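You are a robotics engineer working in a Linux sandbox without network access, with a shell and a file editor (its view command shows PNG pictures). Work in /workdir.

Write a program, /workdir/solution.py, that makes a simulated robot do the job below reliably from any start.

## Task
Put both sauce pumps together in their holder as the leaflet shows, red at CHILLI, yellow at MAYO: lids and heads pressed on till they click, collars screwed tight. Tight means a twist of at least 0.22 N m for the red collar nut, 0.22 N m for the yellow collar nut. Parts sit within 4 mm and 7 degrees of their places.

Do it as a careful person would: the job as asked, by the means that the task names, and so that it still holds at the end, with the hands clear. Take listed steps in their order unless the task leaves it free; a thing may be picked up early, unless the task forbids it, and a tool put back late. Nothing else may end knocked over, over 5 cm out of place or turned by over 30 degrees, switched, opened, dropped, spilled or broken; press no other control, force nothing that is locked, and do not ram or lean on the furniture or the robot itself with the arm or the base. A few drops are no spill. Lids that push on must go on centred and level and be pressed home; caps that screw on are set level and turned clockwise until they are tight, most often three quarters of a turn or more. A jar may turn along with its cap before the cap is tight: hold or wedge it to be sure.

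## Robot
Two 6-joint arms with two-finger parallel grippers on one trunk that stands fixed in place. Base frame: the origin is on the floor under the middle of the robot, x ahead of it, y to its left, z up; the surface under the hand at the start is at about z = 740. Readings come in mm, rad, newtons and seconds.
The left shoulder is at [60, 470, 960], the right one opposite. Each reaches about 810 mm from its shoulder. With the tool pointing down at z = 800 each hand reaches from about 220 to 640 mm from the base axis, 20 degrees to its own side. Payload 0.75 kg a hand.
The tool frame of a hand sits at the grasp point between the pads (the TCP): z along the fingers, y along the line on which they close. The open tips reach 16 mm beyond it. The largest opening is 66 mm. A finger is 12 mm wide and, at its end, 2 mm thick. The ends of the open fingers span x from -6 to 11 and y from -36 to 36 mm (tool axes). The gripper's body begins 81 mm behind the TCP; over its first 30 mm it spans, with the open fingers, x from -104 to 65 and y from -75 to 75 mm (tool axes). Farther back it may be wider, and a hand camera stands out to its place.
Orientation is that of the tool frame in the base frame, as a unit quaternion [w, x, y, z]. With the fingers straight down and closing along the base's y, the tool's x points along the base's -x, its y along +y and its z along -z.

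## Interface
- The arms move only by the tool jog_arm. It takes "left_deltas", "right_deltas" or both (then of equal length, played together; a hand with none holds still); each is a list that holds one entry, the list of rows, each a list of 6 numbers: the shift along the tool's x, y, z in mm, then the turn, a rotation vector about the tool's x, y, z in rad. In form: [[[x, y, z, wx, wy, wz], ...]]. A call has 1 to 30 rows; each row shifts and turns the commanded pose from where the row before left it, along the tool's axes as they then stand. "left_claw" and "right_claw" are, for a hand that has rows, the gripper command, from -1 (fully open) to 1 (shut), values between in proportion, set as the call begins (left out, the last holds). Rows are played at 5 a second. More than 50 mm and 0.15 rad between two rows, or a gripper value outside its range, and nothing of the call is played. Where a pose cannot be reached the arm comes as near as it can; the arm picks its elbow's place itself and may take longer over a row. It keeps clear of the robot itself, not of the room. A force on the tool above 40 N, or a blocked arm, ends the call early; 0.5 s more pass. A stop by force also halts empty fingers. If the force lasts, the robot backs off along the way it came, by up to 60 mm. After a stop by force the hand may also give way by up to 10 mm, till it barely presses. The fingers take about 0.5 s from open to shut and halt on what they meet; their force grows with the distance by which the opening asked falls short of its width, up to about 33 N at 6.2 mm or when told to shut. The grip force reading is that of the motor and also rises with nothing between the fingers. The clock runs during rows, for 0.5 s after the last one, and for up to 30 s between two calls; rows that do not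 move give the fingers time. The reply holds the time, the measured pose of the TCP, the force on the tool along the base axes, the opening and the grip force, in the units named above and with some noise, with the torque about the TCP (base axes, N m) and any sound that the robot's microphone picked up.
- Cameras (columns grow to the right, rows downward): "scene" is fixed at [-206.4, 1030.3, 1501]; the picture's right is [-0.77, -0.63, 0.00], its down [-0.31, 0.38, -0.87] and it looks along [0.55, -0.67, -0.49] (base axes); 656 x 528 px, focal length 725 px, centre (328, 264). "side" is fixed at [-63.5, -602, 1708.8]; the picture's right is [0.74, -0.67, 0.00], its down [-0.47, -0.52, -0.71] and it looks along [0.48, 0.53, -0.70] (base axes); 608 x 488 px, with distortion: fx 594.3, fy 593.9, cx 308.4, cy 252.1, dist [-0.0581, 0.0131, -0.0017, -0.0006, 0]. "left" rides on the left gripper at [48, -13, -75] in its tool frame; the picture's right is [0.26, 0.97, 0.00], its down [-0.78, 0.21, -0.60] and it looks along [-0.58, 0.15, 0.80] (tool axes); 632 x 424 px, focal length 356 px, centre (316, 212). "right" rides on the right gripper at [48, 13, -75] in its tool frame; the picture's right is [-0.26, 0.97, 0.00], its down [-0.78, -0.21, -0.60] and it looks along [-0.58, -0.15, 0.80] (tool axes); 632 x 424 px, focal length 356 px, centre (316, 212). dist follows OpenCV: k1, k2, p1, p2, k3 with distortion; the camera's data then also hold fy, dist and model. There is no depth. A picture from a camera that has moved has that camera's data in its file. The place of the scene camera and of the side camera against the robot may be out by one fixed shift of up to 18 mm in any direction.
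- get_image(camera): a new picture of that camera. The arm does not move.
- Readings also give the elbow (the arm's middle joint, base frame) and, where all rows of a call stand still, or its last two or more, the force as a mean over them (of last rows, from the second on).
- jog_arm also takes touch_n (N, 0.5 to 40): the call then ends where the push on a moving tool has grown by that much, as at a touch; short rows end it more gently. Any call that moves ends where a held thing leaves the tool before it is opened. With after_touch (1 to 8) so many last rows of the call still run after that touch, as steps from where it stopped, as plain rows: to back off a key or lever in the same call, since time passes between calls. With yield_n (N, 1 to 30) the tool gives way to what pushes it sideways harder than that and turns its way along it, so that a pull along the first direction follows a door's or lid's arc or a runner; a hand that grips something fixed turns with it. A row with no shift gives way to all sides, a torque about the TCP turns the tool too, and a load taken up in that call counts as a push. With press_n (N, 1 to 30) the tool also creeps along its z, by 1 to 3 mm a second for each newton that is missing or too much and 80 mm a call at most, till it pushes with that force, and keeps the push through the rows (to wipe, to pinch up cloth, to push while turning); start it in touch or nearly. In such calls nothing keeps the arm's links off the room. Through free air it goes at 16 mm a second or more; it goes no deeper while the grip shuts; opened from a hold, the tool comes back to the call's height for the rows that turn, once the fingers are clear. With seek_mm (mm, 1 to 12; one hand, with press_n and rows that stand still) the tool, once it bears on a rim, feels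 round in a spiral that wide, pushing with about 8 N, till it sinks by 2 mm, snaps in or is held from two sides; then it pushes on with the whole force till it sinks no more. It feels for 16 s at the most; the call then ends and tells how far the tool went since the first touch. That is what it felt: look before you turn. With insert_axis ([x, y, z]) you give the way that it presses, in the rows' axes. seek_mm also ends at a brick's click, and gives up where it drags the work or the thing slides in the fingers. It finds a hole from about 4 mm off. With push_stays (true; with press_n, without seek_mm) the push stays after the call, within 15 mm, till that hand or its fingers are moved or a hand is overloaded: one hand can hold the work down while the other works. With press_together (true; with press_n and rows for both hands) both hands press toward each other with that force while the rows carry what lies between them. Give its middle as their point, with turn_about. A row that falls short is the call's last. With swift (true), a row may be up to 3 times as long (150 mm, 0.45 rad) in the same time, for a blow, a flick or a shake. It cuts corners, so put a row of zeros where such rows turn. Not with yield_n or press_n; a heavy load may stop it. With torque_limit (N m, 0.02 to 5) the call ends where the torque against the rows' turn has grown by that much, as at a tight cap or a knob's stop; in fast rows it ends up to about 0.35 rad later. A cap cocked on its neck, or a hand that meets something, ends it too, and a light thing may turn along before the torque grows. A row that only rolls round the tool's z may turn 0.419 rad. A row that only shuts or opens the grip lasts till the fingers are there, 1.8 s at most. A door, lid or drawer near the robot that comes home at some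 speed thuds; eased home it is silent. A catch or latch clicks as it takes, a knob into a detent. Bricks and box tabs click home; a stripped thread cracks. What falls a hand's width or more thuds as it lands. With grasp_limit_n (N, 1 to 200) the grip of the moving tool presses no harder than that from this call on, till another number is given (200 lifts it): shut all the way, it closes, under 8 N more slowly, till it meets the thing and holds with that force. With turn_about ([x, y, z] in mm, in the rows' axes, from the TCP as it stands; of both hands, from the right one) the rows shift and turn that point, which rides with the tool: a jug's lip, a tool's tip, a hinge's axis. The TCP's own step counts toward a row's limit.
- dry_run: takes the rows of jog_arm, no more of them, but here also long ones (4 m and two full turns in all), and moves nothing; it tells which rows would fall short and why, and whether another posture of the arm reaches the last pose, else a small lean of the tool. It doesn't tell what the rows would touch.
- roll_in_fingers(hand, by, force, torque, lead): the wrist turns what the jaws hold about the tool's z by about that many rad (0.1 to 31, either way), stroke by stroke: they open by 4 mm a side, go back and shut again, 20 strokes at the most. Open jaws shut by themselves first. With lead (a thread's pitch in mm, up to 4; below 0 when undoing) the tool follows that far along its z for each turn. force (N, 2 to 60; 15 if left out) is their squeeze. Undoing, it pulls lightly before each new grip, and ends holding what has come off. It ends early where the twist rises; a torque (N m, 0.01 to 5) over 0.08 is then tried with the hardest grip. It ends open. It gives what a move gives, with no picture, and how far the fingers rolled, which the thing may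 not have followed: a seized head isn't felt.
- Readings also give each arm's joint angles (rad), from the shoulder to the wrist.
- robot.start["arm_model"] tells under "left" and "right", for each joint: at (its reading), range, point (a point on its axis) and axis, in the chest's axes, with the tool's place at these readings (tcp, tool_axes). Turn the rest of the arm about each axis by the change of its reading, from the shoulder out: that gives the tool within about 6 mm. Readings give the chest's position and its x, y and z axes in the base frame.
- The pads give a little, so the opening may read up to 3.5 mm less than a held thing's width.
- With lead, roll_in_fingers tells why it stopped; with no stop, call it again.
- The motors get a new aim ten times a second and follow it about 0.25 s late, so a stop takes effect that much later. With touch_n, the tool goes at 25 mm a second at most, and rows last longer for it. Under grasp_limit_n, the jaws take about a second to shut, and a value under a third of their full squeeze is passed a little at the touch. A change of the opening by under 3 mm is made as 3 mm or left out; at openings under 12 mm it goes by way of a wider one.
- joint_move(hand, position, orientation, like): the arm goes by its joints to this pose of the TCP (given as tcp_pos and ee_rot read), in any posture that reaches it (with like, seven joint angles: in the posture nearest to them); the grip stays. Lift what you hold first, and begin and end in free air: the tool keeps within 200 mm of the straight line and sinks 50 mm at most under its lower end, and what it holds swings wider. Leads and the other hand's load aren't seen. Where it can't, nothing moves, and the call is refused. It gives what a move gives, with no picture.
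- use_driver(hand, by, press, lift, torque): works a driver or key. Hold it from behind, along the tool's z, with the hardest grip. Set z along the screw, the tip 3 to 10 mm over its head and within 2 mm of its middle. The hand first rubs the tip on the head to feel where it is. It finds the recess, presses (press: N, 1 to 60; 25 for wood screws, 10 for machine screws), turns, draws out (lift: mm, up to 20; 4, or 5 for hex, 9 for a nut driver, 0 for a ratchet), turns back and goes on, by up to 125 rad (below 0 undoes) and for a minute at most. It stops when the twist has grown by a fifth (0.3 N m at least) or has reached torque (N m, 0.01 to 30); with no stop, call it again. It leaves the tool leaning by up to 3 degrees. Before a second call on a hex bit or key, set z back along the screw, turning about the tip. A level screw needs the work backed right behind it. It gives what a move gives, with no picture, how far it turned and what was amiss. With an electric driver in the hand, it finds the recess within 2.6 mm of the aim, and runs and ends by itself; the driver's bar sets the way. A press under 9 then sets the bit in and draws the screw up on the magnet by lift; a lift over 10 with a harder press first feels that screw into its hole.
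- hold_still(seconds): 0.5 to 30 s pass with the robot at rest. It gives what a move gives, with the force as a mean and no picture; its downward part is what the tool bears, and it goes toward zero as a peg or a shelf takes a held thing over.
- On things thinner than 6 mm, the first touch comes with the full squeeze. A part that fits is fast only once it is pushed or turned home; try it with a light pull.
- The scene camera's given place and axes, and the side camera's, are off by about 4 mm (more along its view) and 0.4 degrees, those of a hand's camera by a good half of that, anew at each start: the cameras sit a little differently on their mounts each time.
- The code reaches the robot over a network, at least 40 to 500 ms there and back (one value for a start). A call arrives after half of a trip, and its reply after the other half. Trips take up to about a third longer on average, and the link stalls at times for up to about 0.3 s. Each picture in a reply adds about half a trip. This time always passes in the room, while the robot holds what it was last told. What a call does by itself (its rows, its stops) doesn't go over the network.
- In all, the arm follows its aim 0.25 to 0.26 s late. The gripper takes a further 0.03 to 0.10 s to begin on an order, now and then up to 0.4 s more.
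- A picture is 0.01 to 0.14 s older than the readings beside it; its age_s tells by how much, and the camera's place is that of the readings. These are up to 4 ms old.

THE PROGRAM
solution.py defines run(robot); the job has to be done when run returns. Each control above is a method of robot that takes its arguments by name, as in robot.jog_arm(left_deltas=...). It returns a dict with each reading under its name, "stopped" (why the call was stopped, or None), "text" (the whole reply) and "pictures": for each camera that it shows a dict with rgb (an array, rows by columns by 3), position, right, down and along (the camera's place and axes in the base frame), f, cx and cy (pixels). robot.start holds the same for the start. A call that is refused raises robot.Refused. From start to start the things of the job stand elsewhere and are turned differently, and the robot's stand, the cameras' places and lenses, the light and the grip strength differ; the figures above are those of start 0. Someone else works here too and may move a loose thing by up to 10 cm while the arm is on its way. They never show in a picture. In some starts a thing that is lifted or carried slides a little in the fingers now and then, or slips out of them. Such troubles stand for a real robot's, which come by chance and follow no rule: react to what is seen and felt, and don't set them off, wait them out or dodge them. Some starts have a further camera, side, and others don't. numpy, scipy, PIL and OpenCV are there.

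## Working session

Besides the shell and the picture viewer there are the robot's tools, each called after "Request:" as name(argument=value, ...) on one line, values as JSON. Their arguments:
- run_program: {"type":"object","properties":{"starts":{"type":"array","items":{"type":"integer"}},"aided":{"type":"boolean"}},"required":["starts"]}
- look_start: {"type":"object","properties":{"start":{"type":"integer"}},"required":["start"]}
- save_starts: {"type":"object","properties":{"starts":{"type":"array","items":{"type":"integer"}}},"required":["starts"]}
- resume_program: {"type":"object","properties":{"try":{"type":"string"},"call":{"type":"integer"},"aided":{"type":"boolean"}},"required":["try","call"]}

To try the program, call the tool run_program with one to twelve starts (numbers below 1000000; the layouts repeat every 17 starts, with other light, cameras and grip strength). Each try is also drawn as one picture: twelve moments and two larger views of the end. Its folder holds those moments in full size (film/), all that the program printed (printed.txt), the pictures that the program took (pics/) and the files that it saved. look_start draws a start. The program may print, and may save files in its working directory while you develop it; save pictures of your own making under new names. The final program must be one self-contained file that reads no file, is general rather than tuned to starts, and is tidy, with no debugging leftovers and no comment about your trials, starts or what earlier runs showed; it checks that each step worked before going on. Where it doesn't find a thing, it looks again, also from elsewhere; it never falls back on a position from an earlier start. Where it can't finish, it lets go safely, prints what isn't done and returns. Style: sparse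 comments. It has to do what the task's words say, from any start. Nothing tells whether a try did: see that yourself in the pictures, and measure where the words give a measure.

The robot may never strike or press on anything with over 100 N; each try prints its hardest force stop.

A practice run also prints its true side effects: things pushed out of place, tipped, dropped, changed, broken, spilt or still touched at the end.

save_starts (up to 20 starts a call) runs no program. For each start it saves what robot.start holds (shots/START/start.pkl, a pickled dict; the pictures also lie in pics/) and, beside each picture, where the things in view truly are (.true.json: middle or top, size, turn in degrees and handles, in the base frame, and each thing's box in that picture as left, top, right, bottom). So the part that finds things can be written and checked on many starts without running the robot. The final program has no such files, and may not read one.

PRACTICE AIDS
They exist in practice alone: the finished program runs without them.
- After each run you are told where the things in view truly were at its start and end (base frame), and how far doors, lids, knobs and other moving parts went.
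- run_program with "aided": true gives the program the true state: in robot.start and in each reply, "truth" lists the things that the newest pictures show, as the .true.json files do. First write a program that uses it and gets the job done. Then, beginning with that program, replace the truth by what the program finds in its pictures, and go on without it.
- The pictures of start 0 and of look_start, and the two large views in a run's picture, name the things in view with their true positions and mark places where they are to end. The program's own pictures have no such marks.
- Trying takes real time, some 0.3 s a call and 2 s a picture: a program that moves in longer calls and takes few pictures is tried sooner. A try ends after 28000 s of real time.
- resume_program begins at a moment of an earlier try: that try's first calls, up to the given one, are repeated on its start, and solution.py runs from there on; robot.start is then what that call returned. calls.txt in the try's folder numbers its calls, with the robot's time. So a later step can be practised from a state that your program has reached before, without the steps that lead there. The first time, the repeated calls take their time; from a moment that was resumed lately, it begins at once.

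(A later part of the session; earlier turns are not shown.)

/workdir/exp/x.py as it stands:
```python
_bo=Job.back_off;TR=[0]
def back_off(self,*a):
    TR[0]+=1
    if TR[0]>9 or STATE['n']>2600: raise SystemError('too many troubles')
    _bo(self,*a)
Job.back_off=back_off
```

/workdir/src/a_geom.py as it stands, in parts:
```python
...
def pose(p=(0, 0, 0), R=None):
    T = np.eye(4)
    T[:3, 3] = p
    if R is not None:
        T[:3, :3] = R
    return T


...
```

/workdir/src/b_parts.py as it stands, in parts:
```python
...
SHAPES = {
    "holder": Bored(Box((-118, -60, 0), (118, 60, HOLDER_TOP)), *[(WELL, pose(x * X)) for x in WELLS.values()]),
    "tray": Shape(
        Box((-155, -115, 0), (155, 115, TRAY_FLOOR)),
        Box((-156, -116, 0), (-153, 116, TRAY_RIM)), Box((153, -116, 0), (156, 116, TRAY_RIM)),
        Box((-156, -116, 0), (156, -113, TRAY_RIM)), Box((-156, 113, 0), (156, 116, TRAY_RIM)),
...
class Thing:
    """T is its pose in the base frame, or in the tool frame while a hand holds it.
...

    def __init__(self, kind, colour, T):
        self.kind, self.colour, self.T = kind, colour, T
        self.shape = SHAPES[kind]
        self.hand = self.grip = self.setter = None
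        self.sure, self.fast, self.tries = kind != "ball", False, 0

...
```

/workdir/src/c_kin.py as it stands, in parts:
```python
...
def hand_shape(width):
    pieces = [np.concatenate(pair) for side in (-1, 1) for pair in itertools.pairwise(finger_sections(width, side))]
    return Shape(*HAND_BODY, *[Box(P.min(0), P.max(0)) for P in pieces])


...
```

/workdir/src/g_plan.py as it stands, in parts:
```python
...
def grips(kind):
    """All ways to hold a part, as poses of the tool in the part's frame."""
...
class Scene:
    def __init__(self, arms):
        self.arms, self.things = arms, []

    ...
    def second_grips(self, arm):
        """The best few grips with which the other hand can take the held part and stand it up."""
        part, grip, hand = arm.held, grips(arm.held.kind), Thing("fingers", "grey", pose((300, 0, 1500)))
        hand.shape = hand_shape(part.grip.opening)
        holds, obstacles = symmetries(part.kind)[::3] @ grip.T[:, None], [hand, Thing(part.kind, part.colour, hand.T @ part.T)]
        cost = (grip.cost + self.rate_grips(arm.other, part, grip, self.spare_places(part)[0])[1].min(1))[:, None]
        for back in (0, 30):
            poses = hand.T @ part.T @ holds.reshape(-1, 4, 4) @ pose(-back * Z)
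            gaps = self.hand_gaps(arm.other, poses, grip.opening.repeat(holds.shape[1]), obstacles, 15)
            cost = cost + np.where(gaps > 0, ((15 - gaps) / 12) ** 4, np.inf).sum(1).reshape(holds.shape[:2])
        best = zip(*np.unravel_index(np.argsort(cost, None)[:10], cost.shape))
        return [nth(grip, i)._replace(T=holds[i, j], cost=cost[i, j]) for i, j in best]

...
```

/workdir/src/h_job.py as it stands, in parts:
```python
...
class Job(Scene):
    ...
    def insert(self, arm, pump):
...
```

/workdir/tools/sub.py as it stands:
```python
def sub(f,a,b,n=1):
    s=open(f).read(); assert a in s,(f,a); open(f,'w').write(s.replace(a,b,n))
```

```bash
cd /workdir && cat src/d_view.py
```

```text
# ---------------------------------------------------------------- pictures and pose fitting

def ramp(x, low, high):
    return np.clip((x - low) / (high - low), 0, 1)


def sample(image, uv, how=cv2.INTER_LINEAR):
    count = uv.size // 2
    rows = np.resize(uv.astype(np.float32), (count // 128 + 1, 128, 2))
    return cv2.remap(image, rows, None, how).reshape(-1, *image.shape[2:])[:count].reshape(uv.shape[:-1] + image.shape[2:])


def across(uv, normals, reach, aside=0):
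    """Places at half-pixel steps along each normal."""
    return (uv + aside * normals[:, ::-1] * [1, -1])[:, None] + np.arange(-reach, reach + 0.1, 0.5)[:, None] * normals[:, None]


def blurred(image, sigma):
    return cv2.GaussianBlur(image.astype(np.float32), (0, 0), sigma)


def camera_pose(picture):
    axes = np.array([picture["right"], picture["down"], picture["along"]]).T
    return pose(picture["position"], Rotation.from_matrix(axes).as_matrix())


class View:
    """A picture of a hand's camera."""

    def __init__(self, picture, arm):
        self.rgb, self.arm, self.q, self.other_q = np.asarray(picture["rgb"]), arm, arm.q, arm.other.q
        self.f, self.centre = picture["f"], np.array([picture["cx"], picture["cy"]]) - 0.5
        self.mount = inv(arm.forward(arm.q)) @ camera_pose(picture)
        self.update(np.zeros(6))
        self.clear = np.zeros(self.rgb.shape[:2], np.uint8)
        self.clear[1:-1, 1:-1] = 1
        for hand, side in itertools.product((arm, arm.other), (-1, 1)):
            for pair in itertools.pairwise(apply(hand.tool, finger_sections(hand.width, side))):
                self.blank(self.clear, np.concatenate(pair))
        for box in HAND_BODY:
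            self.blank(self.clear, apply(self.other_tool, box.hull))
        self.clear = cv2.erode(self.clear, np.ones((11, 11), np.uint8))

    def update(self, slack):
        self.slack = slack
        self.T = nudged(self.arm.true_camera(self.q, self.mount), slack)
        self.eye, self.other_tool = self.T[:3, 3], self.arm.other.true_tool(self.other_q)
        self.tool = self.T @ inv(nudged(self.mount, self.arm.errors[8:]))

    def project(self, P):
        local = unapply(self.T, P)
        return self.f * local[..., :2] / np.maximum(local[..., 2:], 1) + self.centre

    def blank(self, mask, P):
        uv = self.project(P[unapply(self.T, P)[:, 2] > 2])
        if len(uv):
            cv2.fillConvexPoly(mask, cv2.convexHull(np.clip(uv, -2e4, 2e4).astype(np.int32)), 0)

    def shows(self, P):
        return sample(self.clear, self.project(P), cv2.INTER_NEAREST) > 0

    def frame_of(self, thing):
        return pose() if thing.hand is None else self.tool if thing.hand is self.arm else self.other_tool

    def unhidden(self, P, others):
        seen = self.shows(P)
        rays, far = unit(P - self.eye), norm(P - self.eye)
        for other in others:
            T = self.frame_of(other) @ other.T
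            near = seen & (norm(np.cross(rays, apply(T, other.shape.middle) - self.eye)) < other.shape.reach)
            if near.any():
                seen[near] = other.shape.hit(unapply(T, self.eye), rays[near] @ T[:3, :3]) > far[near] - 2.5
        return seen

    def outline(self, thing, others=(), spacing=4):
        """The visible edge points of a thing, their pixels and their normals in the picture."""
        T = self.frame_of(thing) @ thing.T
        if thing.kind == "ball":
            T = pose(T[:3, 3])
        eye = unapply(T, self.eye)
        P, D = thing.shape.edges(eye, max(spacing * norm(eye - thing.shape.middle) / self.f, thing.shape.reach / 25))
        P, D = apply(T, P), D @ T[:3, :3].T
        seen = self.unhidden(P, [t for t in others if t is not thing]) if len(P) else []
        uv = self.project(P[seen])
        P, normals = P[seen], unit(self.project(P[seen] + D[seen] * 0.1) - uv)[:, ::-1] * [-1, 1]
        if thing.kind == "spring":
            hull = self.project(apply(T, thing.shape.hull))
            normals *= np.sign((normals * (uv - hull.mean(0))).sum(1, keepdims=True))
            outer = (normals * uv).sum(1) > (normals @ hull.T).max(1) - 1
            return P[outer], uv[outer], normals[outer]
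        return P, uv, normals

    def tints(self):
        """For each colour, how much each pixel has of it, from 0 to 255."""
        r, g, b = cv2.split(np.log(blurred(self.rgb, 0.7) + 6))
        warm, sandy = r - g - self.arm.cast[0], g - b - self.arm.cast[1]
        tints = {"red": ramp(warm - 0.8 * np.maximum(sandy, 0), 0.15, 0.4),
                 "yellow": ramp(sandy - 1.5 * np.abs(warm), 0.25, 0.5),
                 "blue": ramp(-warm - sandy, 0, 0.25) * ramp(warm, -0.5, -0.38),
                 "grey": ramp(warm + sandy, -0.2, -0.04) * ramp(warm + sandy + 0.0014 * np.exp(g), 0.71, 0.56)}
        tints["grey"] = cv2.morphologyEx(tints["grey"], cv2.MORPH_OPEN, np.ones((5, 5), np.uint8))
        dy, dx = np.gradient(np.log(blurred(self.rgb.mean(2), 1) + 25))
        xx, xy, yy = (blurred(product, 2.2) for product in (dx * dx, dx * dy, dy * dy))
        tints["glitter"] = ramp(np.sqrt(np.abs((xx + yy) / 2 - np.hypot((xx - yy) / 2, xy))), 0.016, 0.036)
        tints["busy"] = ramp(np.hypot(dx, dy), 0.02, 0.075)
        return {colour: (255 * tint).astype(np.uint8) for colour, tint in tints.items()}

    def tones(self):
        r, g, b = cv2.split(np.sqrt(blurred(self.rgb, 0.7) / 255))
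        return (1e4 * cv2.merge([(r + g + b) / 3, r - b, (r + b) / 2 - g])).astype(np.int16)

    def uncovered(self, things, on_trays):
        """The pixels that none of these things accounts for, with or without those of the trays' floors and rims."""
        free = self.clear.copy()
        for thing in things:
            for solid, at in thing.shape.solids:
                T = self.frame_of(thing) @ thing.T @ at
                if not (on_trays and thing.kind == "tray" and isinstance(solid, Box)):
                    self.blank(free, apply(T, solid.hull))
        return cv2.erode(free, np.ones((5, 5), np.uint8))

    def colour_slopes(self, thing, uv, normals, reach):
        """How fast the colour changes along each normal, and whether it does so across it."""
        probes = (across(uv, normals, reach + 0.5, aside) for aside in (-1.2, 1.2))
        a, b = (np.dstack([sample(self.tones, at) / 1e4, sample(self.tints[thing.colour], at) / 2550]) for at in probes)
        slope = norm((a + b)[:, 2:] - (a + b)[:, :-2]) / 2
        return slope, slope > norm(a - b)[:, 1:-1] / 1.6

    def coil_slopes(self, thing, uv, normals, reach):
        """A spring ends where the picture becomes less busy."""
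        coil = COIL * self.f / norm(self.eye - thing.middle)
        window = int(coil) + 1
        probes = (across(uv, normals, reach + window, aside * coil) for aside in np.linspace(-0.4, 0.4, 5))
        busy = np.mean([sample(self.tints["busy"], at) / 255 for at in probes], 0)
        slope = ndimage.convolve1d(busy, np.sign(np.arange(-2 * window, 2 * window + 1)) / (2 * window))[:, 2 * window:-2 * window]
        return 0.12 * np.maximum(slope, 0), slope > 0.1

    def edge_profiles(self, thing, uv, normals, reach):
        """Along each normal, at half-pixel steps: where an edge lies exactly, its contrast and its strength."""
        slope, valid = (self.coil_slopes if thing.kind == "spring" else self.colour_slopes)(thing, uv, normals, reach + 0.5)
        before, here, after = slope[:, :-2], slope[:, 1:-1], slope[:, 2:]
        peak = (here >= before) & (here > after) & valid[:, 1:-1]
        peak &= sample(self.clear, across(uv, normals, reach), cv2.INTER_NEAREST) > 0
        fine = np.clip((after - before) / np.maximum(2 * (2 * here - after - before), 1e-9), -0.5, 0.5)
        return np.arange(-reach, reach + 0.1, 0.5) + 0.5 * fine, here, peak * here ** 2 / (here ** 2 + 0.02 ** 2)

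    def edge_offsets(self, thing, uv, normals, reach):
        """Signed distance along each normal to the likeliest edge, and that edge's strength."""
        where, contrast, strength = self.edge_profiles(thing, uv, normals, reach)
        best = np.arange(len(uv)), (strength * np.sqrt(contrast) * np.exp(-2 * (where / reach) ** 2)).argmax(1)
        return where[best], strength[best]

    def edge_motion(self, thing, P, normals):
        """How edge points move along their normals with the thing's pose, the camera's, and a loaded hand's drift."""
        local, frame = unapply(self.T, P), self.frame_of(thing)
        push = np.c_[normals, -(normals * local[:, :2]).sum(1) / local[:, 2]] * self.f / local[:, 2:] @ self.T[:3, :3].T
        lever = np.cross(P - (frame @ thing.T)[:3, 3], push)
        return (np.c_[push @ frame[:3, :3], lever @ frame[:3, :3]],
                np.c_[push, np.cross(P - self.eye, push)] * -(thing.hand is not self.arm),
                push * (bool(thing.hand) - bool(self.arm.held)))


def reset(views):
    for view in views:
        view.update(np.zeros(6))


def align(things, freedoms, views, others, reach=24):
    """Finds by trial the mix of the given pose changes that lays most of the outlines on edges."""
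    rows = []
    for thing, view in itertools.product(things, views):
        P, uv, normals = view.outline(thing, others, 7)
        if len(P):
            strength = view.edge_profiles(thing, uv, normals, reach)[2].astype(np.float32)
            rows.append((view.edge_motion(thing, P, normals)[0] @ freedoms.T, strength))
    if not len(freedoms) or sum(len(J) for J, _ in rows) < 15:
        return
    (J, strength), random = joined(rows), np.random.default_rng(0)
    leverage = (J @ np.linalg.inv(J.T @ J + 10 * np.eye(len(freedoms))) * J).sum(1)
    best = np.zeros((2, 1, len(freedoms)))
    for scale, width in ((1, 9), (0.4, 5), (0.15, 3)):
        near = np.pad(cv2.blur(cv2.dilate(strength, np.ones((1, width))), (width, 1)), ((0, 0), (1, 1)), "mean")
        steps = np.r_[0 * best[0], random.uniform(-1, 1, (50 * len(freedoms) ** 2, len(freedoms)))]
        trials = best + np.multiply.outer([scale, 0.3 * scale], steps)
        columns = np.clip(2 * (trials @ J.T + reach) + 1.5, 0, 4 * reach + 2).astype(int)
        scores = near[np.arange(len(J)), columns] @ leverage / leverage.sum() - 0.3 / np.sqrt(len(J)) * norm(trials)
        best = trials[[0, 1], scores.argmax(1), None]
    for thing in things:
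        thing.T = nudged(thing.T, best[scores.max(1).argmax(), 0] @ freedoms)


def fit(spreads, views, others=(), reaches=(6, 4, 3, 2, 2), slack=(0.4, 0.08 * DEG), belief=None):
    """Moves things, each within its spread, so that their edges match the views.

    belief, a pair of arms and the information held on their errors, lets those errors be refined too.
    Returns for each thing the share of its edge points that were found, and their number.
    """
    things = list(spreads)
    arms, information = belief or ((), np.zeros((0, 0)))
    first = [t.T for t in things]
    known = np.concatenate([[]] + [a.errors for a in arms])
    spread = np.concatenate([spreads[t] for t in things] + [np.repeat(slack, 3) / (10 if v.arm.held else 1) for v in views] + [[1.5] * 3])
    loaded = {t.hand for t in things if t.hand}
    size = len(spread) + len(known)
    prior = np.diag(np.r_[1 / spread ** 2, 0 * known])
    prior[len(spread):, len(spread):] = information
    scene = things + [t for t in others if t not in spreads]
    for reach in reaches:
        H = prior.copy()
        g = -prior @ np.concatenate([offset(t.T, T) for t, T in zip(things, first)] + [v.slack for v in views]
                                    + [sum((a.drift for a in loaded), 0 * Z), np.concatenate([[]] + [a.errors for a in arms]) - known])
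        found, total = np.zeros(len(things)), np.zeros(len(things))
        for j, view in enumerate(views):
            columns, chain = 6 * (len(things) + j) + np.arange(6), np.eye(6)
            if arms:
                T = view.arm.true_camera(view.q, view.mount)
                moved = [offset(view.arm.true_camera(view.q, view.mount, view.arm.errors + 1e-4 * d), T) for d in np.eye(14)]
                columns = np.r_[columns, len(spread) + 14 * arms.index(view.arm) + np.arange(14)]
                chain = np.c_[chain, np.array(moved).T / 1e-4]
            for i, thing in enumerate(things):
                P, uv, normals = view.outline(thing, scene)
                if len(P) < 6:
                    continue
                miss, strength = view.edge_offsets(thing, uv, normals, reach)
                by_thing, by_camera, by_drift = view.edge_motion(thing, P, normals)
                J = np.c_[by_thing, by_camera @ chain, by_drift * bool(loaded)]
                weight = strength / (1 + (miss / (0.4 * reach)) ** 2) ** 2 / (0.6 * reach) ** 2
                at = np.r_[6 * i + np.arange(6), columns, len(spread) - 3 + np.arange(3)]
                H[np.ix_(at, at)] += J.T * weight @ J
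                g[at] += J.T * weight @ miss
                found[i] += (np.sqrt(strength) * (np.abs(miss) < 1.3)).sum()
                total[i] += len(P)
        step = np.linalg.solve(H, g)
        moves = step[:len(spread) - 3].reshape(-1, 6)
        for arm in loaded:
            arm.drift = arm.drift + step[len(spread) - 3:len(spread)]
        for thing, move in zip(things, moves):
            thing.T = nudged(thing.T, move)
        for arm, change in zip(arms, step[len(spread):].reshape(-1, 14)):
            arm.errors = arm.errors + change
        for view, move in zip(views, moves[len(things):]):
            view.update(view.slack + move)
    return {t: (f / max(n, 1), n) for t, f, n in zip(things, found, total)}


def matched_features(views):
    sift, features, pairs = cv2.SIFT_create(1000, contrastThreshold=0.02), [], []
    for view in views:
        mask = cv2.erode(view.clear, np.ones((17, 17), np.uint8))
        points, codes = sift.detectAndCompute(cv2.createCLAHE(2.5, (4, 3)).apply(cv2.cvtColor(view.rgb, cv2.COLOR_RGB2GRAY)), mask)
        if len(points) > 12:
            xy = (np.array([p.pt for p in points]) - 0.25 - view.centre) / view.f
            features.append((view, np.c_[xy, np.ones(len(xy))], np.sqrt(codes / codes.sum(1, keepdims=True))))
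    for (a, rays_a, codes_a), (b, rays_b, codes_b) in itertools.combinations(features, 2):
        likeness = codes_a @ codes_b.T
        partner = likeness.argmax(1)
        second, best = (1 - np.partition(likeness, -2, axis=1)[:, -2:]).T
        plane = unit(np.cross(b.eye - a.eye, rays_a @ a.T[:3, :3].T))
        good = np.flatnonzero((best < 0.56 * second) & (likeness.argmax(0)[partner] == np.arange(len(partner)))
                              & (np.abs((plane * unit(rays_b[partner] @ b.T[:3, :3].T)).sum(1)) < 0.25))
        if len(good) >= 12:
            inliers = cv2.findEssentialMat(rays_a[good, :2], rays_b[partner[good], :2], np.eye(3), cv2.RANSAC, 0.99, 1 / a.f)[1]
            good = good[inliers.ravel() > 0] if inliers is not None else []
        if len(good) >= 12:
            good = good[::len(good) // 40 + 1]
            pairs.append(([views.index(a)] * len(good), [views.index(b)] * len(good), rays_a[good], rays_b[partner[good]]))
    return pairs


def calibrate(arms, views):
    """Finds the arms' errors from features that several views share; returns the information gained."""
    pairs, spread = matched_features(views), np.tile(Kinematics.SPREAD, len(arms))
    if not pairs:
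        return np.diag(1 / spread ** 2)
    i, j, rays_i, rays_j = joined(pairs)

    def misses(x):
        errors = dict(zip(arms, (x * spread).reshape(-1, 14)))
        T = np.array([v.arm.true_camera(v.q, v.mount, errors[v.arm]) for v in views])
        Ri, Rj, base = T[i, :3, :3], T[j, :3, :3], T[j, :3, 3] - T[i, :3, 3]
        u, v = np.einsum("nij,nj->ni", Ri, rays_i), np.einsum("nij,nj->ni", Rj, rays_j)
        line_j, line_i = np.einsum("nji,nj->ni", Rj, np.cross(base, u)), np.einsum("nji,nj->ni", Ri, np.cross(base, v))
        return (line_j * rays_j).sum(1) / norm(np.c_[line_i[:, :2], line_j[:, :2]]) * views[0].f

    x = np.zeros(len(spread))
    for scale in (30, 15, 8, 8, 4, 4, 2, 2, 1, 1, 0.6, 0.6, 0.6):
        miss = misses(x)
        J = np.array([misses(x + 1e-3 * d) - miss for d in np.eye(len(x))]).T / 1e-3
        weight = 1 / (1 + (miss / scale) ** 2) / (2 * scale) ** 2
        H = J.T * weight @ J + np.eye(len(x))
        x -= np.linalg.solve(H, J.T * weight @ miss + x)
    for arm, errors in zip(arms, (x * spread).reshape(-1, 14)):
        arm.errors = errors
    reset(views)
    return H / np.outer(spread, spread)
```

```bash
cd /workdir && cat src/f_find.py; cat tools/hando.py
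```

```text
# ---------------------------------------------------------------- finding things

WOOD = np.array([0.2, 0.35])
PROBES = 100
# The share of its outline that has to show for a thing to count as seen, and as possibly seen.
SEEN, GLIMPSED = 0.36, 0.26
COLOURED = ("jar", "lid", "nut", "head", "plunger")
STOCK = ([("tray", "blue"), ("tray", "blue"), ("leaflet", "grey"), ("holder", "grey")],
         [*itertools.product(COLOURED, WELLS)], [*itertools.product(("barrel", "spring", "ball"), ("grey", "grey"))])
# Large things are known by their footprint, at the heights where all views from above show their colour.
FOOTPRINT_HEIGHTS = {"leaflet": (2, 4), "holder": (53, 55), "jar": (66, 86)}
LYING_TILTS = {"barrel": (86, 78, 98), "spring": (90,), "plunger": (94,)}
# What points down, in a part's own frame, when it has fallen over.
FALLEN = {"jar": [X], "lid": [Z], "nut": [Z, X], "head": [Z - 0.1 * Y, X - 0.27 * Y, -X - 0.27 * Y]}
JAR_BAND = Shape(tube(0, 42, 59, 99))


def balance_colours(arm, views):
    table = grid(np.arange(260, 400, 10), np.arange(-450, 450, 10), [TABLE])
    shades = np.log(np.concatenate([sample(v.rgb, v.project(table))[v.shows(table)] for v in views if v.arm is arm]) + 6.0)
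    shades = shades[shades[:, 0] <= max(np.log(245), np.quantile(shades[:, 0], 0.1))]
    arm.cast = np.median(shades[:, :2] - shades[:, 1:], 0) - WOOD


def table_spots(pitch):
    xs = np.arange(230, 820, pitch)
    return grid(xs, np.arange(-640, 640, pitch), [TABLE]).reshape(len(xs), -1, 3)


def floor_height(P, things):
    height = np.full(P.shape[:-1], TABLE)
    for tray in (t for t in things if t.kind == "tray"):
        height[(np.abs(unapply(tray.T, P)[..., :2]) < tray.shape.high[:2]).all(-1)] = TABLE + TRAY_FLOOR
    return height


@functools.cache
def probes(kind):
    """Points in the coloured part of a thing, and points just outside it."""
    shape = JAR_BAND if kind == "band" else SHAPES[kind]
    margin = min(3 + 0.15 * shape.reach, 14)
    low, high = shape.low - 2 * margin, shape.high + 2 * margin
    low[2], high[2] = FOOTPRINT_HEIGHTS.get(kind, (low[2], high[2]))
    P = np.random.default_rng(0).uniform(low, high, (20000, 3))
    distance = shape.distance(P * [1, 1, 0] + 2 * Z if kind in FOOTPRINT_HEIGHTS else P)
    if kind == "jar":
        distance = norm(P[:, :2]) - 15
    return P[distance < 0][:PROBES], P[np.abs(distance - 1.1 * margin) < 0.9 * margin][:PROBES]


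def rests(kind):
    """The ways a thing may rest on a floor: each a height of its middle, its turns and how loosely it keeps to them."""
    shape = SHAPES[kind]
    turns = {"leaflet": range(-12, 13, 2), "holder": range(0, 180, 6), "head": range(0, 360, 15)}
    if kind != "barrel":
        yield shape.middle[2] - min(shape.low[2], 0), yaws(turns.get(kind, [0])), STANDING
    if kind == "ball":
        yield shape.high[2] + 8, yaws([0]), STANDING + 3 * np.r_[Z, 0 * Z]
    for tilt in LYING_TILTS.get(kind, ()):
        yield 0.9 * shape.high[0], yaws(range(0, 360, 15)) @ rot(tilt * DEG * Y), LOOSE


def falls(kind):
    shape = SHAPES[kind]
    for R in (swing(down, -Z) for down in FALLEN.get(kind, ())):
        yield ((shape.middle - shape.hull) @ R[2]).max(), yaws(range(0, 360, 15)) @ R, LOOSE


def best_views(views, thing, count=7):
    worth = {v: v.shows(apply(thing.place, thing.shape.hull)).mean() / norm(v.eye - thing.middle) for v in views}
    return sorted((v for v in views if worth[v] > 0), key=worth.get, reverse=True)[:count]


def resting_spread(thing):
    if thing.kind == "ball":
        return STANDING + 2 * np.r_[Z, 0 * Z]
    return STANDING if abs(thing.axis[2]) > 0.998 else LOOSE * [0.6, 0.6, 0.2, 0.3, 0.3, 0.6]


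def support(share, points):
    return share * points / (points + 15)


def match(thing, spread, views, others, about=None):
    """Fits a roughly placed thing; returns how well it is borne out, from 0 to 1."""
    for scale in (1, 0.5):
        align([thing], scale * thing.freedoms(np.minimum(spread, [99] * 3 + [14 / thing.shape.reach] * 3), about), views, others)
    found = fit({thing: spread}, views, others, (5, 3, 2), slack=(0.7, 0.1 * DEG))
    reset(views)
    return support(*found[thing])


def match_resting(thing, spread, views, others):
    """The same, but a standing part that fits poorly may also stand askew on something."""
    share, level = match(thing, spread, views, others), thing.T
    if spread is STANDING and thing.kind in COLOURED and 0.15 < share < 0.5:
        askew = match(thing, LOOSE, views, others) - 0.15
        share, thing.T = (askew, thing.T) if askew > share else (share, level)
    return share


def room(thing, P):
    return thing.shape.distance(unapply(thing.place, P))


def push_out(thing, trays):
    """Moves a thing's estimate out of the table, and a ball's out of the trays too."""
    for tray in trays * 3 if thing.kind == "ball" else ():
        gap = room(tray, thing.middle)
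        thing.T = shifted(thing.T, max(thing.shape.high[2] - gap, 0) * unit(room(tray, thing.middle + 0.5 * np.eye(3)) - gap))
    thing.T = shifted(thing.T, max(TABLE - thing.foot, 0) * Z)


def gleams(kind, barrel, view):
    """Whether a view down a barrel shows the glint of a ball, or the bright ring of a spring's top coil."""
    height, radii = (77, np.arange(0, 4.6, 0.5)) if kind == "ball" else (113, np.arange(8.5, 10.6, 0.5))
    plane = barrel.at(height) + grid(*[np.arange(-15, 15.1, 0.5)] * 2, [0]).reshape(61, 61, 3)
    shade = np.log(sample(blurred(view.rgb.mean(2), 0.7), view.project(plane)) + 25)
    thin = cv2.morphologyEx(shade, cv2.MORPH_TOPHAT, cv2.getStructuringElement(cv2.MORPH_ELLIPSE, (7, 7)))
    spokes = sample(thin, 30 + 2 * np.multiply.outer(radii, heading(np.arange(0, 360, 10) * DEG)[:, :2])).max(0)
    return np.quantile(spokes, 0.95 if kind == "ball" else 0.5) > 0.17


class Search:
    """Looks for one more thing in the pixels that the known things leave unexplained."""

    def __init__(self, views, known, kind, colour, ways=rests):
        self.views, self.known, self.kind, self.colour, self.ways = views, known, kind, colour, list(ways(kind))
        self.patch = "band" if kind == "jar" and ways is falls else kind
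        cues = {"ball": ["glitter"], "spring": ["glitter"], "leaflet": ["grey", *WELLS]}.get(kind, [colour])
        self.evidence = [cv2.merge([np.max([v.tints[cue] for cue in cues], 0) * free, free]) for v in views for free in [v.uncovered(known, kind in SEATS)]]

    def filled(self, P):
        """How far the views agree that the colour is at each point; a jar shows it on the wall before its axis."""
        cells = np.rint(P.reshape(-1, 3) / 2)
        _, first, back = np.unique(cells @ [1, 1e4, 1e8], return_index=True, return_inverse=True)
        cells, votes = 2 * cells[first], np.zeros((len(first), 2))
        for view, evidence in zip(self.views, self.evidence):
            shown = cells + 40 * unit((view.eye - cells) * [1, 1, 0]) if self.patch == "jar" else cells
            weight = (350 / np.maximum(norm(cells - view.eye), 300)) ** 2
            votes += sample(evidence, view.project(shown), cv2.INTER_NEAREST) * weight[:, None]
        return ((votes[:, 0] / 255 + 0.1) / (votes[:, 1] + 0.4))[back].reshape(P.shape[:-1]) ** 2

    def scores(self, centres, turns, count):
        inside, outside = probes(self.patch)
        P = (np.r_[inside[:count], outside[:count]] - inside.mean(0)) @ np.swapaxes(turns, -1, -2)
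        filled = self.filled(centres[..., None, :] + P)
        return filled[..., :count].mean(-1) - 0.95 * filled[..., count:].mean(-1)

    def tray_guesses(self):
        spots = table_spots(4)
        blue = (self.filled(spots + TRAY_RIM * Z) > 0.06) & (floor_height(spots, self.known) == TABLE)
        patches = ndimage.label(ndimage.binary_opening(ndimage.binary_closing(blue, iterations=3), iterations=2))[0]
        if patches.any():
            patch = spots[patches == np.bincount(patches[patches > 0]).argmax()]
            R = rot(wrap(4 * cv2.minAreaRect(patch[:, :2].astype(np.float32))[2] * DEG) / 4 * Z)
            low, high = np.quantile(patch @ R, [0.005, 0.995], 0)
            for aside in (0, -10, 10):
                yield 1, pose(R @ [low[0] + SHAPES["tray"].high[0], (low[1] + high[1]) / 2 + aside, TABLE], R), STANDING

    def guesses(self):
        shape, inside, found = SHAPES[self.kind], probes(self.patch)[0], []
        core = inside.mean(0)
        spots = table_spots(8 if shape.reach > 65 else 4).reshape(-1, 3)
        spots[:, 2] = floor_height(spots, self.known)
        for height, turns, spread in self.ways:
            centres = spots + (height + (turns[0] @ (core - shape.middle))[2]) * Z
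            likely = self.filled(centres[:, None] + ((inside[:5] - core) @ turns[0].T if self.kind in ("leaflet", "lid", "nut") else 0)).mean(1)
            centres = centres[np.argsort(-likely)[:np.clip((likely > 0.2).sum(), 1, max(400, 6 * int(shape.reach)))]]
            rough = self.scores(centres[:, None], turns, 14)
            i, j = np.unravel_index(np.argsort(-rough, None)[:400], rough.shape)
            found += zip(self.scores(centres[i], turns[j], PROBES), centres[i], turns[j], itertools.repeat(spread))
        tried, marks = [], shape.hull if self.kind == "head" else shape.hull * Z
        for score, centre, R, spread in sorted(found, key=lambda f: -f[0]):
            T = pose(centre - R @ core, R)
            if all(norm(apply(T, marks) - other).max() > 12 for other in tried):
                tried.append(apply(T, marks))
                yield score, T, spread

    def best(self):
        """The guess that its colour and edges bear out best, if any."""
        found = [(0.05, None)]
        guesses = self.tray_guesses() if self.kind == "tray" else itertools.islice(self.guesses(), 10)
        if self.kind == "barrel":
            guesses = [(0.7, t.T @ pose(SOCKET), STANDING) for t in self.known if t.kind == "tray"] + list(guesses)
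        for score, T, spread in guesses:
            if 0.72 * score > max(f[0] for f in found):
                thing = Thing(self.kind, self.colour, T)
                share = match_resting(thing, spread, best_views(self.views, thing), self.known)
                free = all(room(other, apply(thing.T, probes(self.patch)[0])).mean() > 2 for other in self.known)
                if free and share > (0.15 if self.kind in HIDDEN else GLIMPSED):
                    found.append((score * share, thing))
                    thing.note, thing.marks = found, (score, share)
        return max(found, key=lambda f: f[0])[1]


def likeliest_pose(part, views, others):
    """The pose that explains most edges, out of the part's own and those found afresh, at rest or fallen over."""
    rivals = [Search(views, others, part.kind, part.colour, ways).best() for ways in (rests, falls)]
    found = [(0, part.T)]
    for thing in filter(None, [Thing(part.kind, part.colour, part.T), *rivals]):
        near = best_views(views, thing)
        share = match_resting(thing, resting_spread(thing), near, others)
        points = sum(len(view.outline(thing, others)[0]) for view in near)
        found.append((points * share ** 2 * (thing in rivals or share > SEEN), thing.T))
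    return max(found, key=lambda f: f[0])[1]


def label_evidence(T, views, others):
    """How well the two labels show where they would be with the holder at this pose."""
    seen = [[0.25]]
    for colour, x in WELLS.items():
        P = apply(T, grid(x + np.arange(-24, 25, 8), [-60], [22, 28, 34]))
        for view in views:
            if unit(unapply(T, view.eye) + 60 * Y)[1] < -0.15:
                seen.append(sample(view.tints[colour], view.project(P))[view.unhidden(P, others)] / 255)
    return np.concatenate(seen).mean()


def recognise(arms, views, known):
    """Adds the things that are not yet known, the large ones first; where none is known, calibrates the arms too."""
    things, belief = [], None
    if not known:
        belief = arms, calibrate(arms, views) / 3
        for arm in {v.arm for v in views}:
            balance_colours(arm, views)
    for group in STOCK:
        missing = collections.Counter(group) - collections.Counter((t.kind, t.colour) for t in known)
        for kind, colour in missing.elements():
            found = (Search(views, known + things, kind, colour, ways).best() for ways in (rests, falls))
            things += itertools.islice(filter(None, found), 1)
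        spreads = {t: STANDING if t.axis[2] > 0.998 and t.kind != "head" else LOOSE / 3 for t in things}
        fit(spreads, views, known, (8, 6, 4, 3, 2), slack=(0.25, 0.05 * DEG), belief=belief)
        reset(views)
    for holder in (t for t in things if t.kind == "holder"):
        others = [t for t in things if t is not holder]
        holder.T = max(holder.T, holder.T @ pose(R=rot(np.pi * Z)), key=lambda T: label_evidence(T, views, others))
    return known + things
exec(open('tools/dev.py').read())
rng=np.random.default_rng(int(sys.argv[1]))
for kind in sys.argv[2:]:
  for k,(h,turns,_) in enumerate(list(falls(kind))*2):
    S,_=scene_at('runs/048_start219/dbg/0846_confirm_nut.pkl' if kind in('nut','head') else sorted(glob.glob(f'runs/048_start219/dbg/*_confirm_{kind}.pkl'))[0])
    part=S.all(kind)[0];R=turns[rng.integers(24)]
    while True:
        p=np.r_[rng.uniform((300,-450),(600,450)),0];p[2]=floor_height(p[None],S.things)[0]+h
        if all(room(t,p)>part.shape.reach for t in S.things if t is not part and t.kind!='tray'): break
    part.T=pose(p-R@part.shape.middle,R);t0=time.time();print(kind,p.round(),round(part.tilt/DEG),end=' ')
    try:
        arm,grip,place=S.plan_transfer(part,S.pumps[0],0);P,c=S.rate_grips(arm,part,grip,part.T)
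        L=lambda T:round(angle_between(T[:3,2],-Z)/DEG)
        print(arm.name,'take',c.min().round(1),L(P[c.argmin()]),place is not None,end=' ')
        if grip.stopgap:
            part.T,part.hand,part.grip,arm.held=inv(grip.T),arm,grip,part
            h=S.plan_handover(arm);print('hand',round(h.cost,1),'grip',round(h.grip.cost,1),L(h.grip.T),'leans',L(h.T),L(h.T@part.T@h.grip.T),h.T[:3,3].round(),end='')
    except Trouble as e: print(e,end='')
    print(f' {time.time()-t0:.0f}s')
```

```bash
cd /workdir && python3 - <<'E'
import sys; sys.path.insert(0,'tools')
from sub import sub
sub('src/b_parts.py','''    def __init__(self, kind, colour, T):
        self.kind, self.colour, self.T = kind, colour, T
        self.shape = SHAPES[kind]
''','''    def __init__(self, kind, colour, T, shape=None):
        self.kind, self.colour, self.T, self.shape = kind, colour, T, shape or SHAPES[kind]
''')
sub('src/g_plan.py','''        part, grip, hand = arm.held, grips(arm.held.kind), Thing("fingers", "grey", pose((300, 0, 1500)))
        hand.shape = hand_shape(part.grip.opening)
''','''        part, grip = arm.held, grips(arm.held.kind)
        hand = Thing("fingers", "grey", pose((300, 0, 1500)), hand_shape(part.grip.opening))
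''')
E
cat tools/dev.py | head -60; tools/build.sh exp/dbg.py exp/x.py; timeout 550 python3 tools/hando.py 0 nut lid head jar
```

```text
import sys,glob,pickle,time
sys.path.insert(0,'tools')
for _f in sorted(glob.glob('src/[a-z]_*.py')): exec(compile(open(_f).read(),_f,'exec'))
from mont import mont
from lay import things as lay_things
np.set_printoptions(suppress=True,linewidth=170,precision=2)
def truth_things(ts):
    out=[]
    for t in ts:
        k=t['name'].split()[-1];c=t['name'].split()[0];c=c if c in('red','yellow') else 'grey'
        if t['tilt']>10 and k!='ball': continue
        R=rot(t['yaw']*DEG*Z);p=np.array(t['centre'])-R@SHAPES[k].middle
        p[2]=t['foot_top_z'][0] if k!='ball' else p[2]
        out.append(Thing(k,c,pose(p,R)))
    return out
def draw(v,things,s=1,mask=True):
    o=cv2.resize(v.rgb[...,::-1],None,fx=s,fy=s,interpolation=cv2.INTER_CUBIC)
    if mask: cv2.drawContours(o,[c*s for c in cv2.findContours(v.clear,cv2.RETR_LIST,cv2.CHAIN_APPROX_SIMPLE)[0]],-1,(255,0,255))
    for t in things:
        for u in v.outline(t,things)[1]: cv2.circle(o,tuple(np.rint(((u+.5)*s-.5)*16).astype(int)),10 if s<3 else 16,(0,255,0),-1,cv2.LINE_AA,4)
    return o
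def crop(v,t,things,n=400):
    u=v.project(apply(v.frame_of(t)@t.T,t.shape.hull));c=(u.min(0)+u.max(0))/2;s=n/((u.max(0)-u.min(0)).max()*1.05+10)
    M=np.array([[-s,0,n/2+s*c[0]],[0,-s,n/2+s*c[1]]]);o=cv2.warpAffine(v.rgb[...,::-1].copy(),M,(n,n),flags=cv2.INTER_CUBIC)
    for x in v.outline(t,things,5)[1]: cv2.circle(o,tuple(np.rint((M[:,:2]@x+M[:,2])*16).astype(int)),14,(0,255,0),-1,cv2.LINE_AA,4)
    return o
def crop2(v,ts,things,n=500,pad=40):
    t=ts[0];u=v.project(apply(v.frame_of(t)@t.T,t.shape.hull));u=np.clip(u,0,[632,424]);c=(u.min(0)+u.max(0))/2;s=n/((u.max(0)-u.min(0)).max()*1.1+pad)
    M=np.array([[-s,0,n/2+s*c[0]],[0,-s,n/2+s*c[1]]]);o=cv2.warpAffine((255*(v.rgb[...,::-1]/255)**.7).astype(np.uint8),M,(n,n),flags=cv2.INTER_CUBIC)
    for t,col in zip(ts,[(0,255,0)]+[(255,255,0)]*9):
        for x in v.outline(t,things,5)[1]: cv2.circle(o,tuple(np.rint((M[:,:2]@x+M[:,2])*16).astype(int)),13,col,-1,cv2.LINE_AA,4)
    return o
def mkarms():
    A={'left':Kinematics((60,470,960)),'right':Kinematics((60,-470,960))}
    for n,a in A.items(): a.cast=np.zeros(2);a.name=n;a.held=None;a.width=66;a.claim=[];a.side=np.sign(a.shoulder[1]);a.other=A['left' if n=='right' else 'right']
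    return A
def canon(side,j):
    s=-1 if side=='left' else 1
    return np.array([s*j[0],j[1],j[3],s*j[4],j[5],s*j[6]])
def shots(run,cal=2):
    A=mkarms();(A['left'].errors,A['right'].errors),_=pickle.load(open(f'runs/cal{cal}.pkl','rb'))
    out=[]
    for s in pickle.load(open(f'runs/{run}/shots.pkl','rb')):
        v=View(s['im'],A[s['h']],s['q'],s['w']);v.truth=s['truth'];v.tag=s['tag'];out.append(v)
    return out
def tt(v,kind,near):
    T=[t for t in truth_things(v.truth) if t.kind not in('tray','leaflet')]
    return min((t for t in T if t.kind==kind),key=lambda t:norm(t.middle-near)),T
def survey_views(s,errors=None):
    A=mkarms();arms=list(A.values())
    if errors is not None: arms[0].errors,arms[1].errors=errors
    S=pickle.load(open(glob.glob(f'runs/*_start{s}/shots.pkl')[0],'rb'))[:20]
    return arms,[mkview(A,x) for x in S]
def mkview(A,x):
    a=A[x['h']];a.q,a.width,a.other.q,a.other.width=x['q'],x['w'],x['q2'],x.get('w2',66);return View(x['im'],a)
SC=np.r_[[DEG]*8,1,1,1,[DEG]*3]
def scene(s):
    e,c,T=pickle.load(open(f'runs/scene{s}.pkl','rb'))
    st=pickle.load(open('shots/2/start.pkl','rb'))
    class Rb: start=st
nut [ 381. -413.  752.] 180 right take 0.3 12 False hand 3.4 grip 3.9 8 leans 69 94 [ 399.  -99. 1125.] 1s
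nut [305. 282. 766.] 90 left take 0.3 6 False hand 1.3 grip 4.0 16 leans 52 38 [ 303.  -19. 1060.] 0s
nut [482. 207. 752.] 180 left take 0.2 12 False hand 3.4 grip 3.9 8 leans 83 80 [ 386.  -18. 1080.] 1s
nut [463. 392. 774.] 90 left take 0.1 6 False hand 1.1 grip 3.8 0 leans 32 54 [ 314.   44. 1103.] 1s
lid [301. 322. 754.] 180 left take 0.6 12 False hand 5.6 grip 6.4 16 leans 75 79 [ 351.   -3. 1118.] 0s
lid [310. 207. 754.] 180 left take 0.4 12 False hand 5.6 grip 6.4 16 leans 75 79 [ 351.   -3. 1118.] 0s
head [ 308. -338.  753.] 174 right take 1.2 6 False hand 0.7 grip 1.1 16 leans 73 92 [ 389.  -33. 1118.] 0s
head [599. 433. 761.] 90 left take 0.3 3 False hand -1.1 grip 1.2 0 leans 42 49 [ 309.  -97. 1078.] 0s
head [567. 391. 761.] 90 left take 2.3 21 False hand -1.7 grip 0.9 0 leans 34 56 [334.  47. 951.] 0s
head [ 567. -246.  761.] 174 right take 33.4 6 False hand 0.3 grip 1.1 16 leans 81 72 [ 421.  -30. 1051.] 0s
head [325. 299. 753.] 90 left take 0.9 3 False hand -0.6 grip 1.8 8 leans 52 44 [ 394.   62. 1000.] 0s
head [ 536. -235.  761.] 90 right take 0.4 9 False hand -1.2 grip 1.2 0 leans 39 55 [ 307.   71. 1040.] 0s
jar [ 318. -147.  782.] 90 right take 23.5 83 True  1s
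jar [316. -86. 782.] 90 right take 26.5 63 True  1s
```

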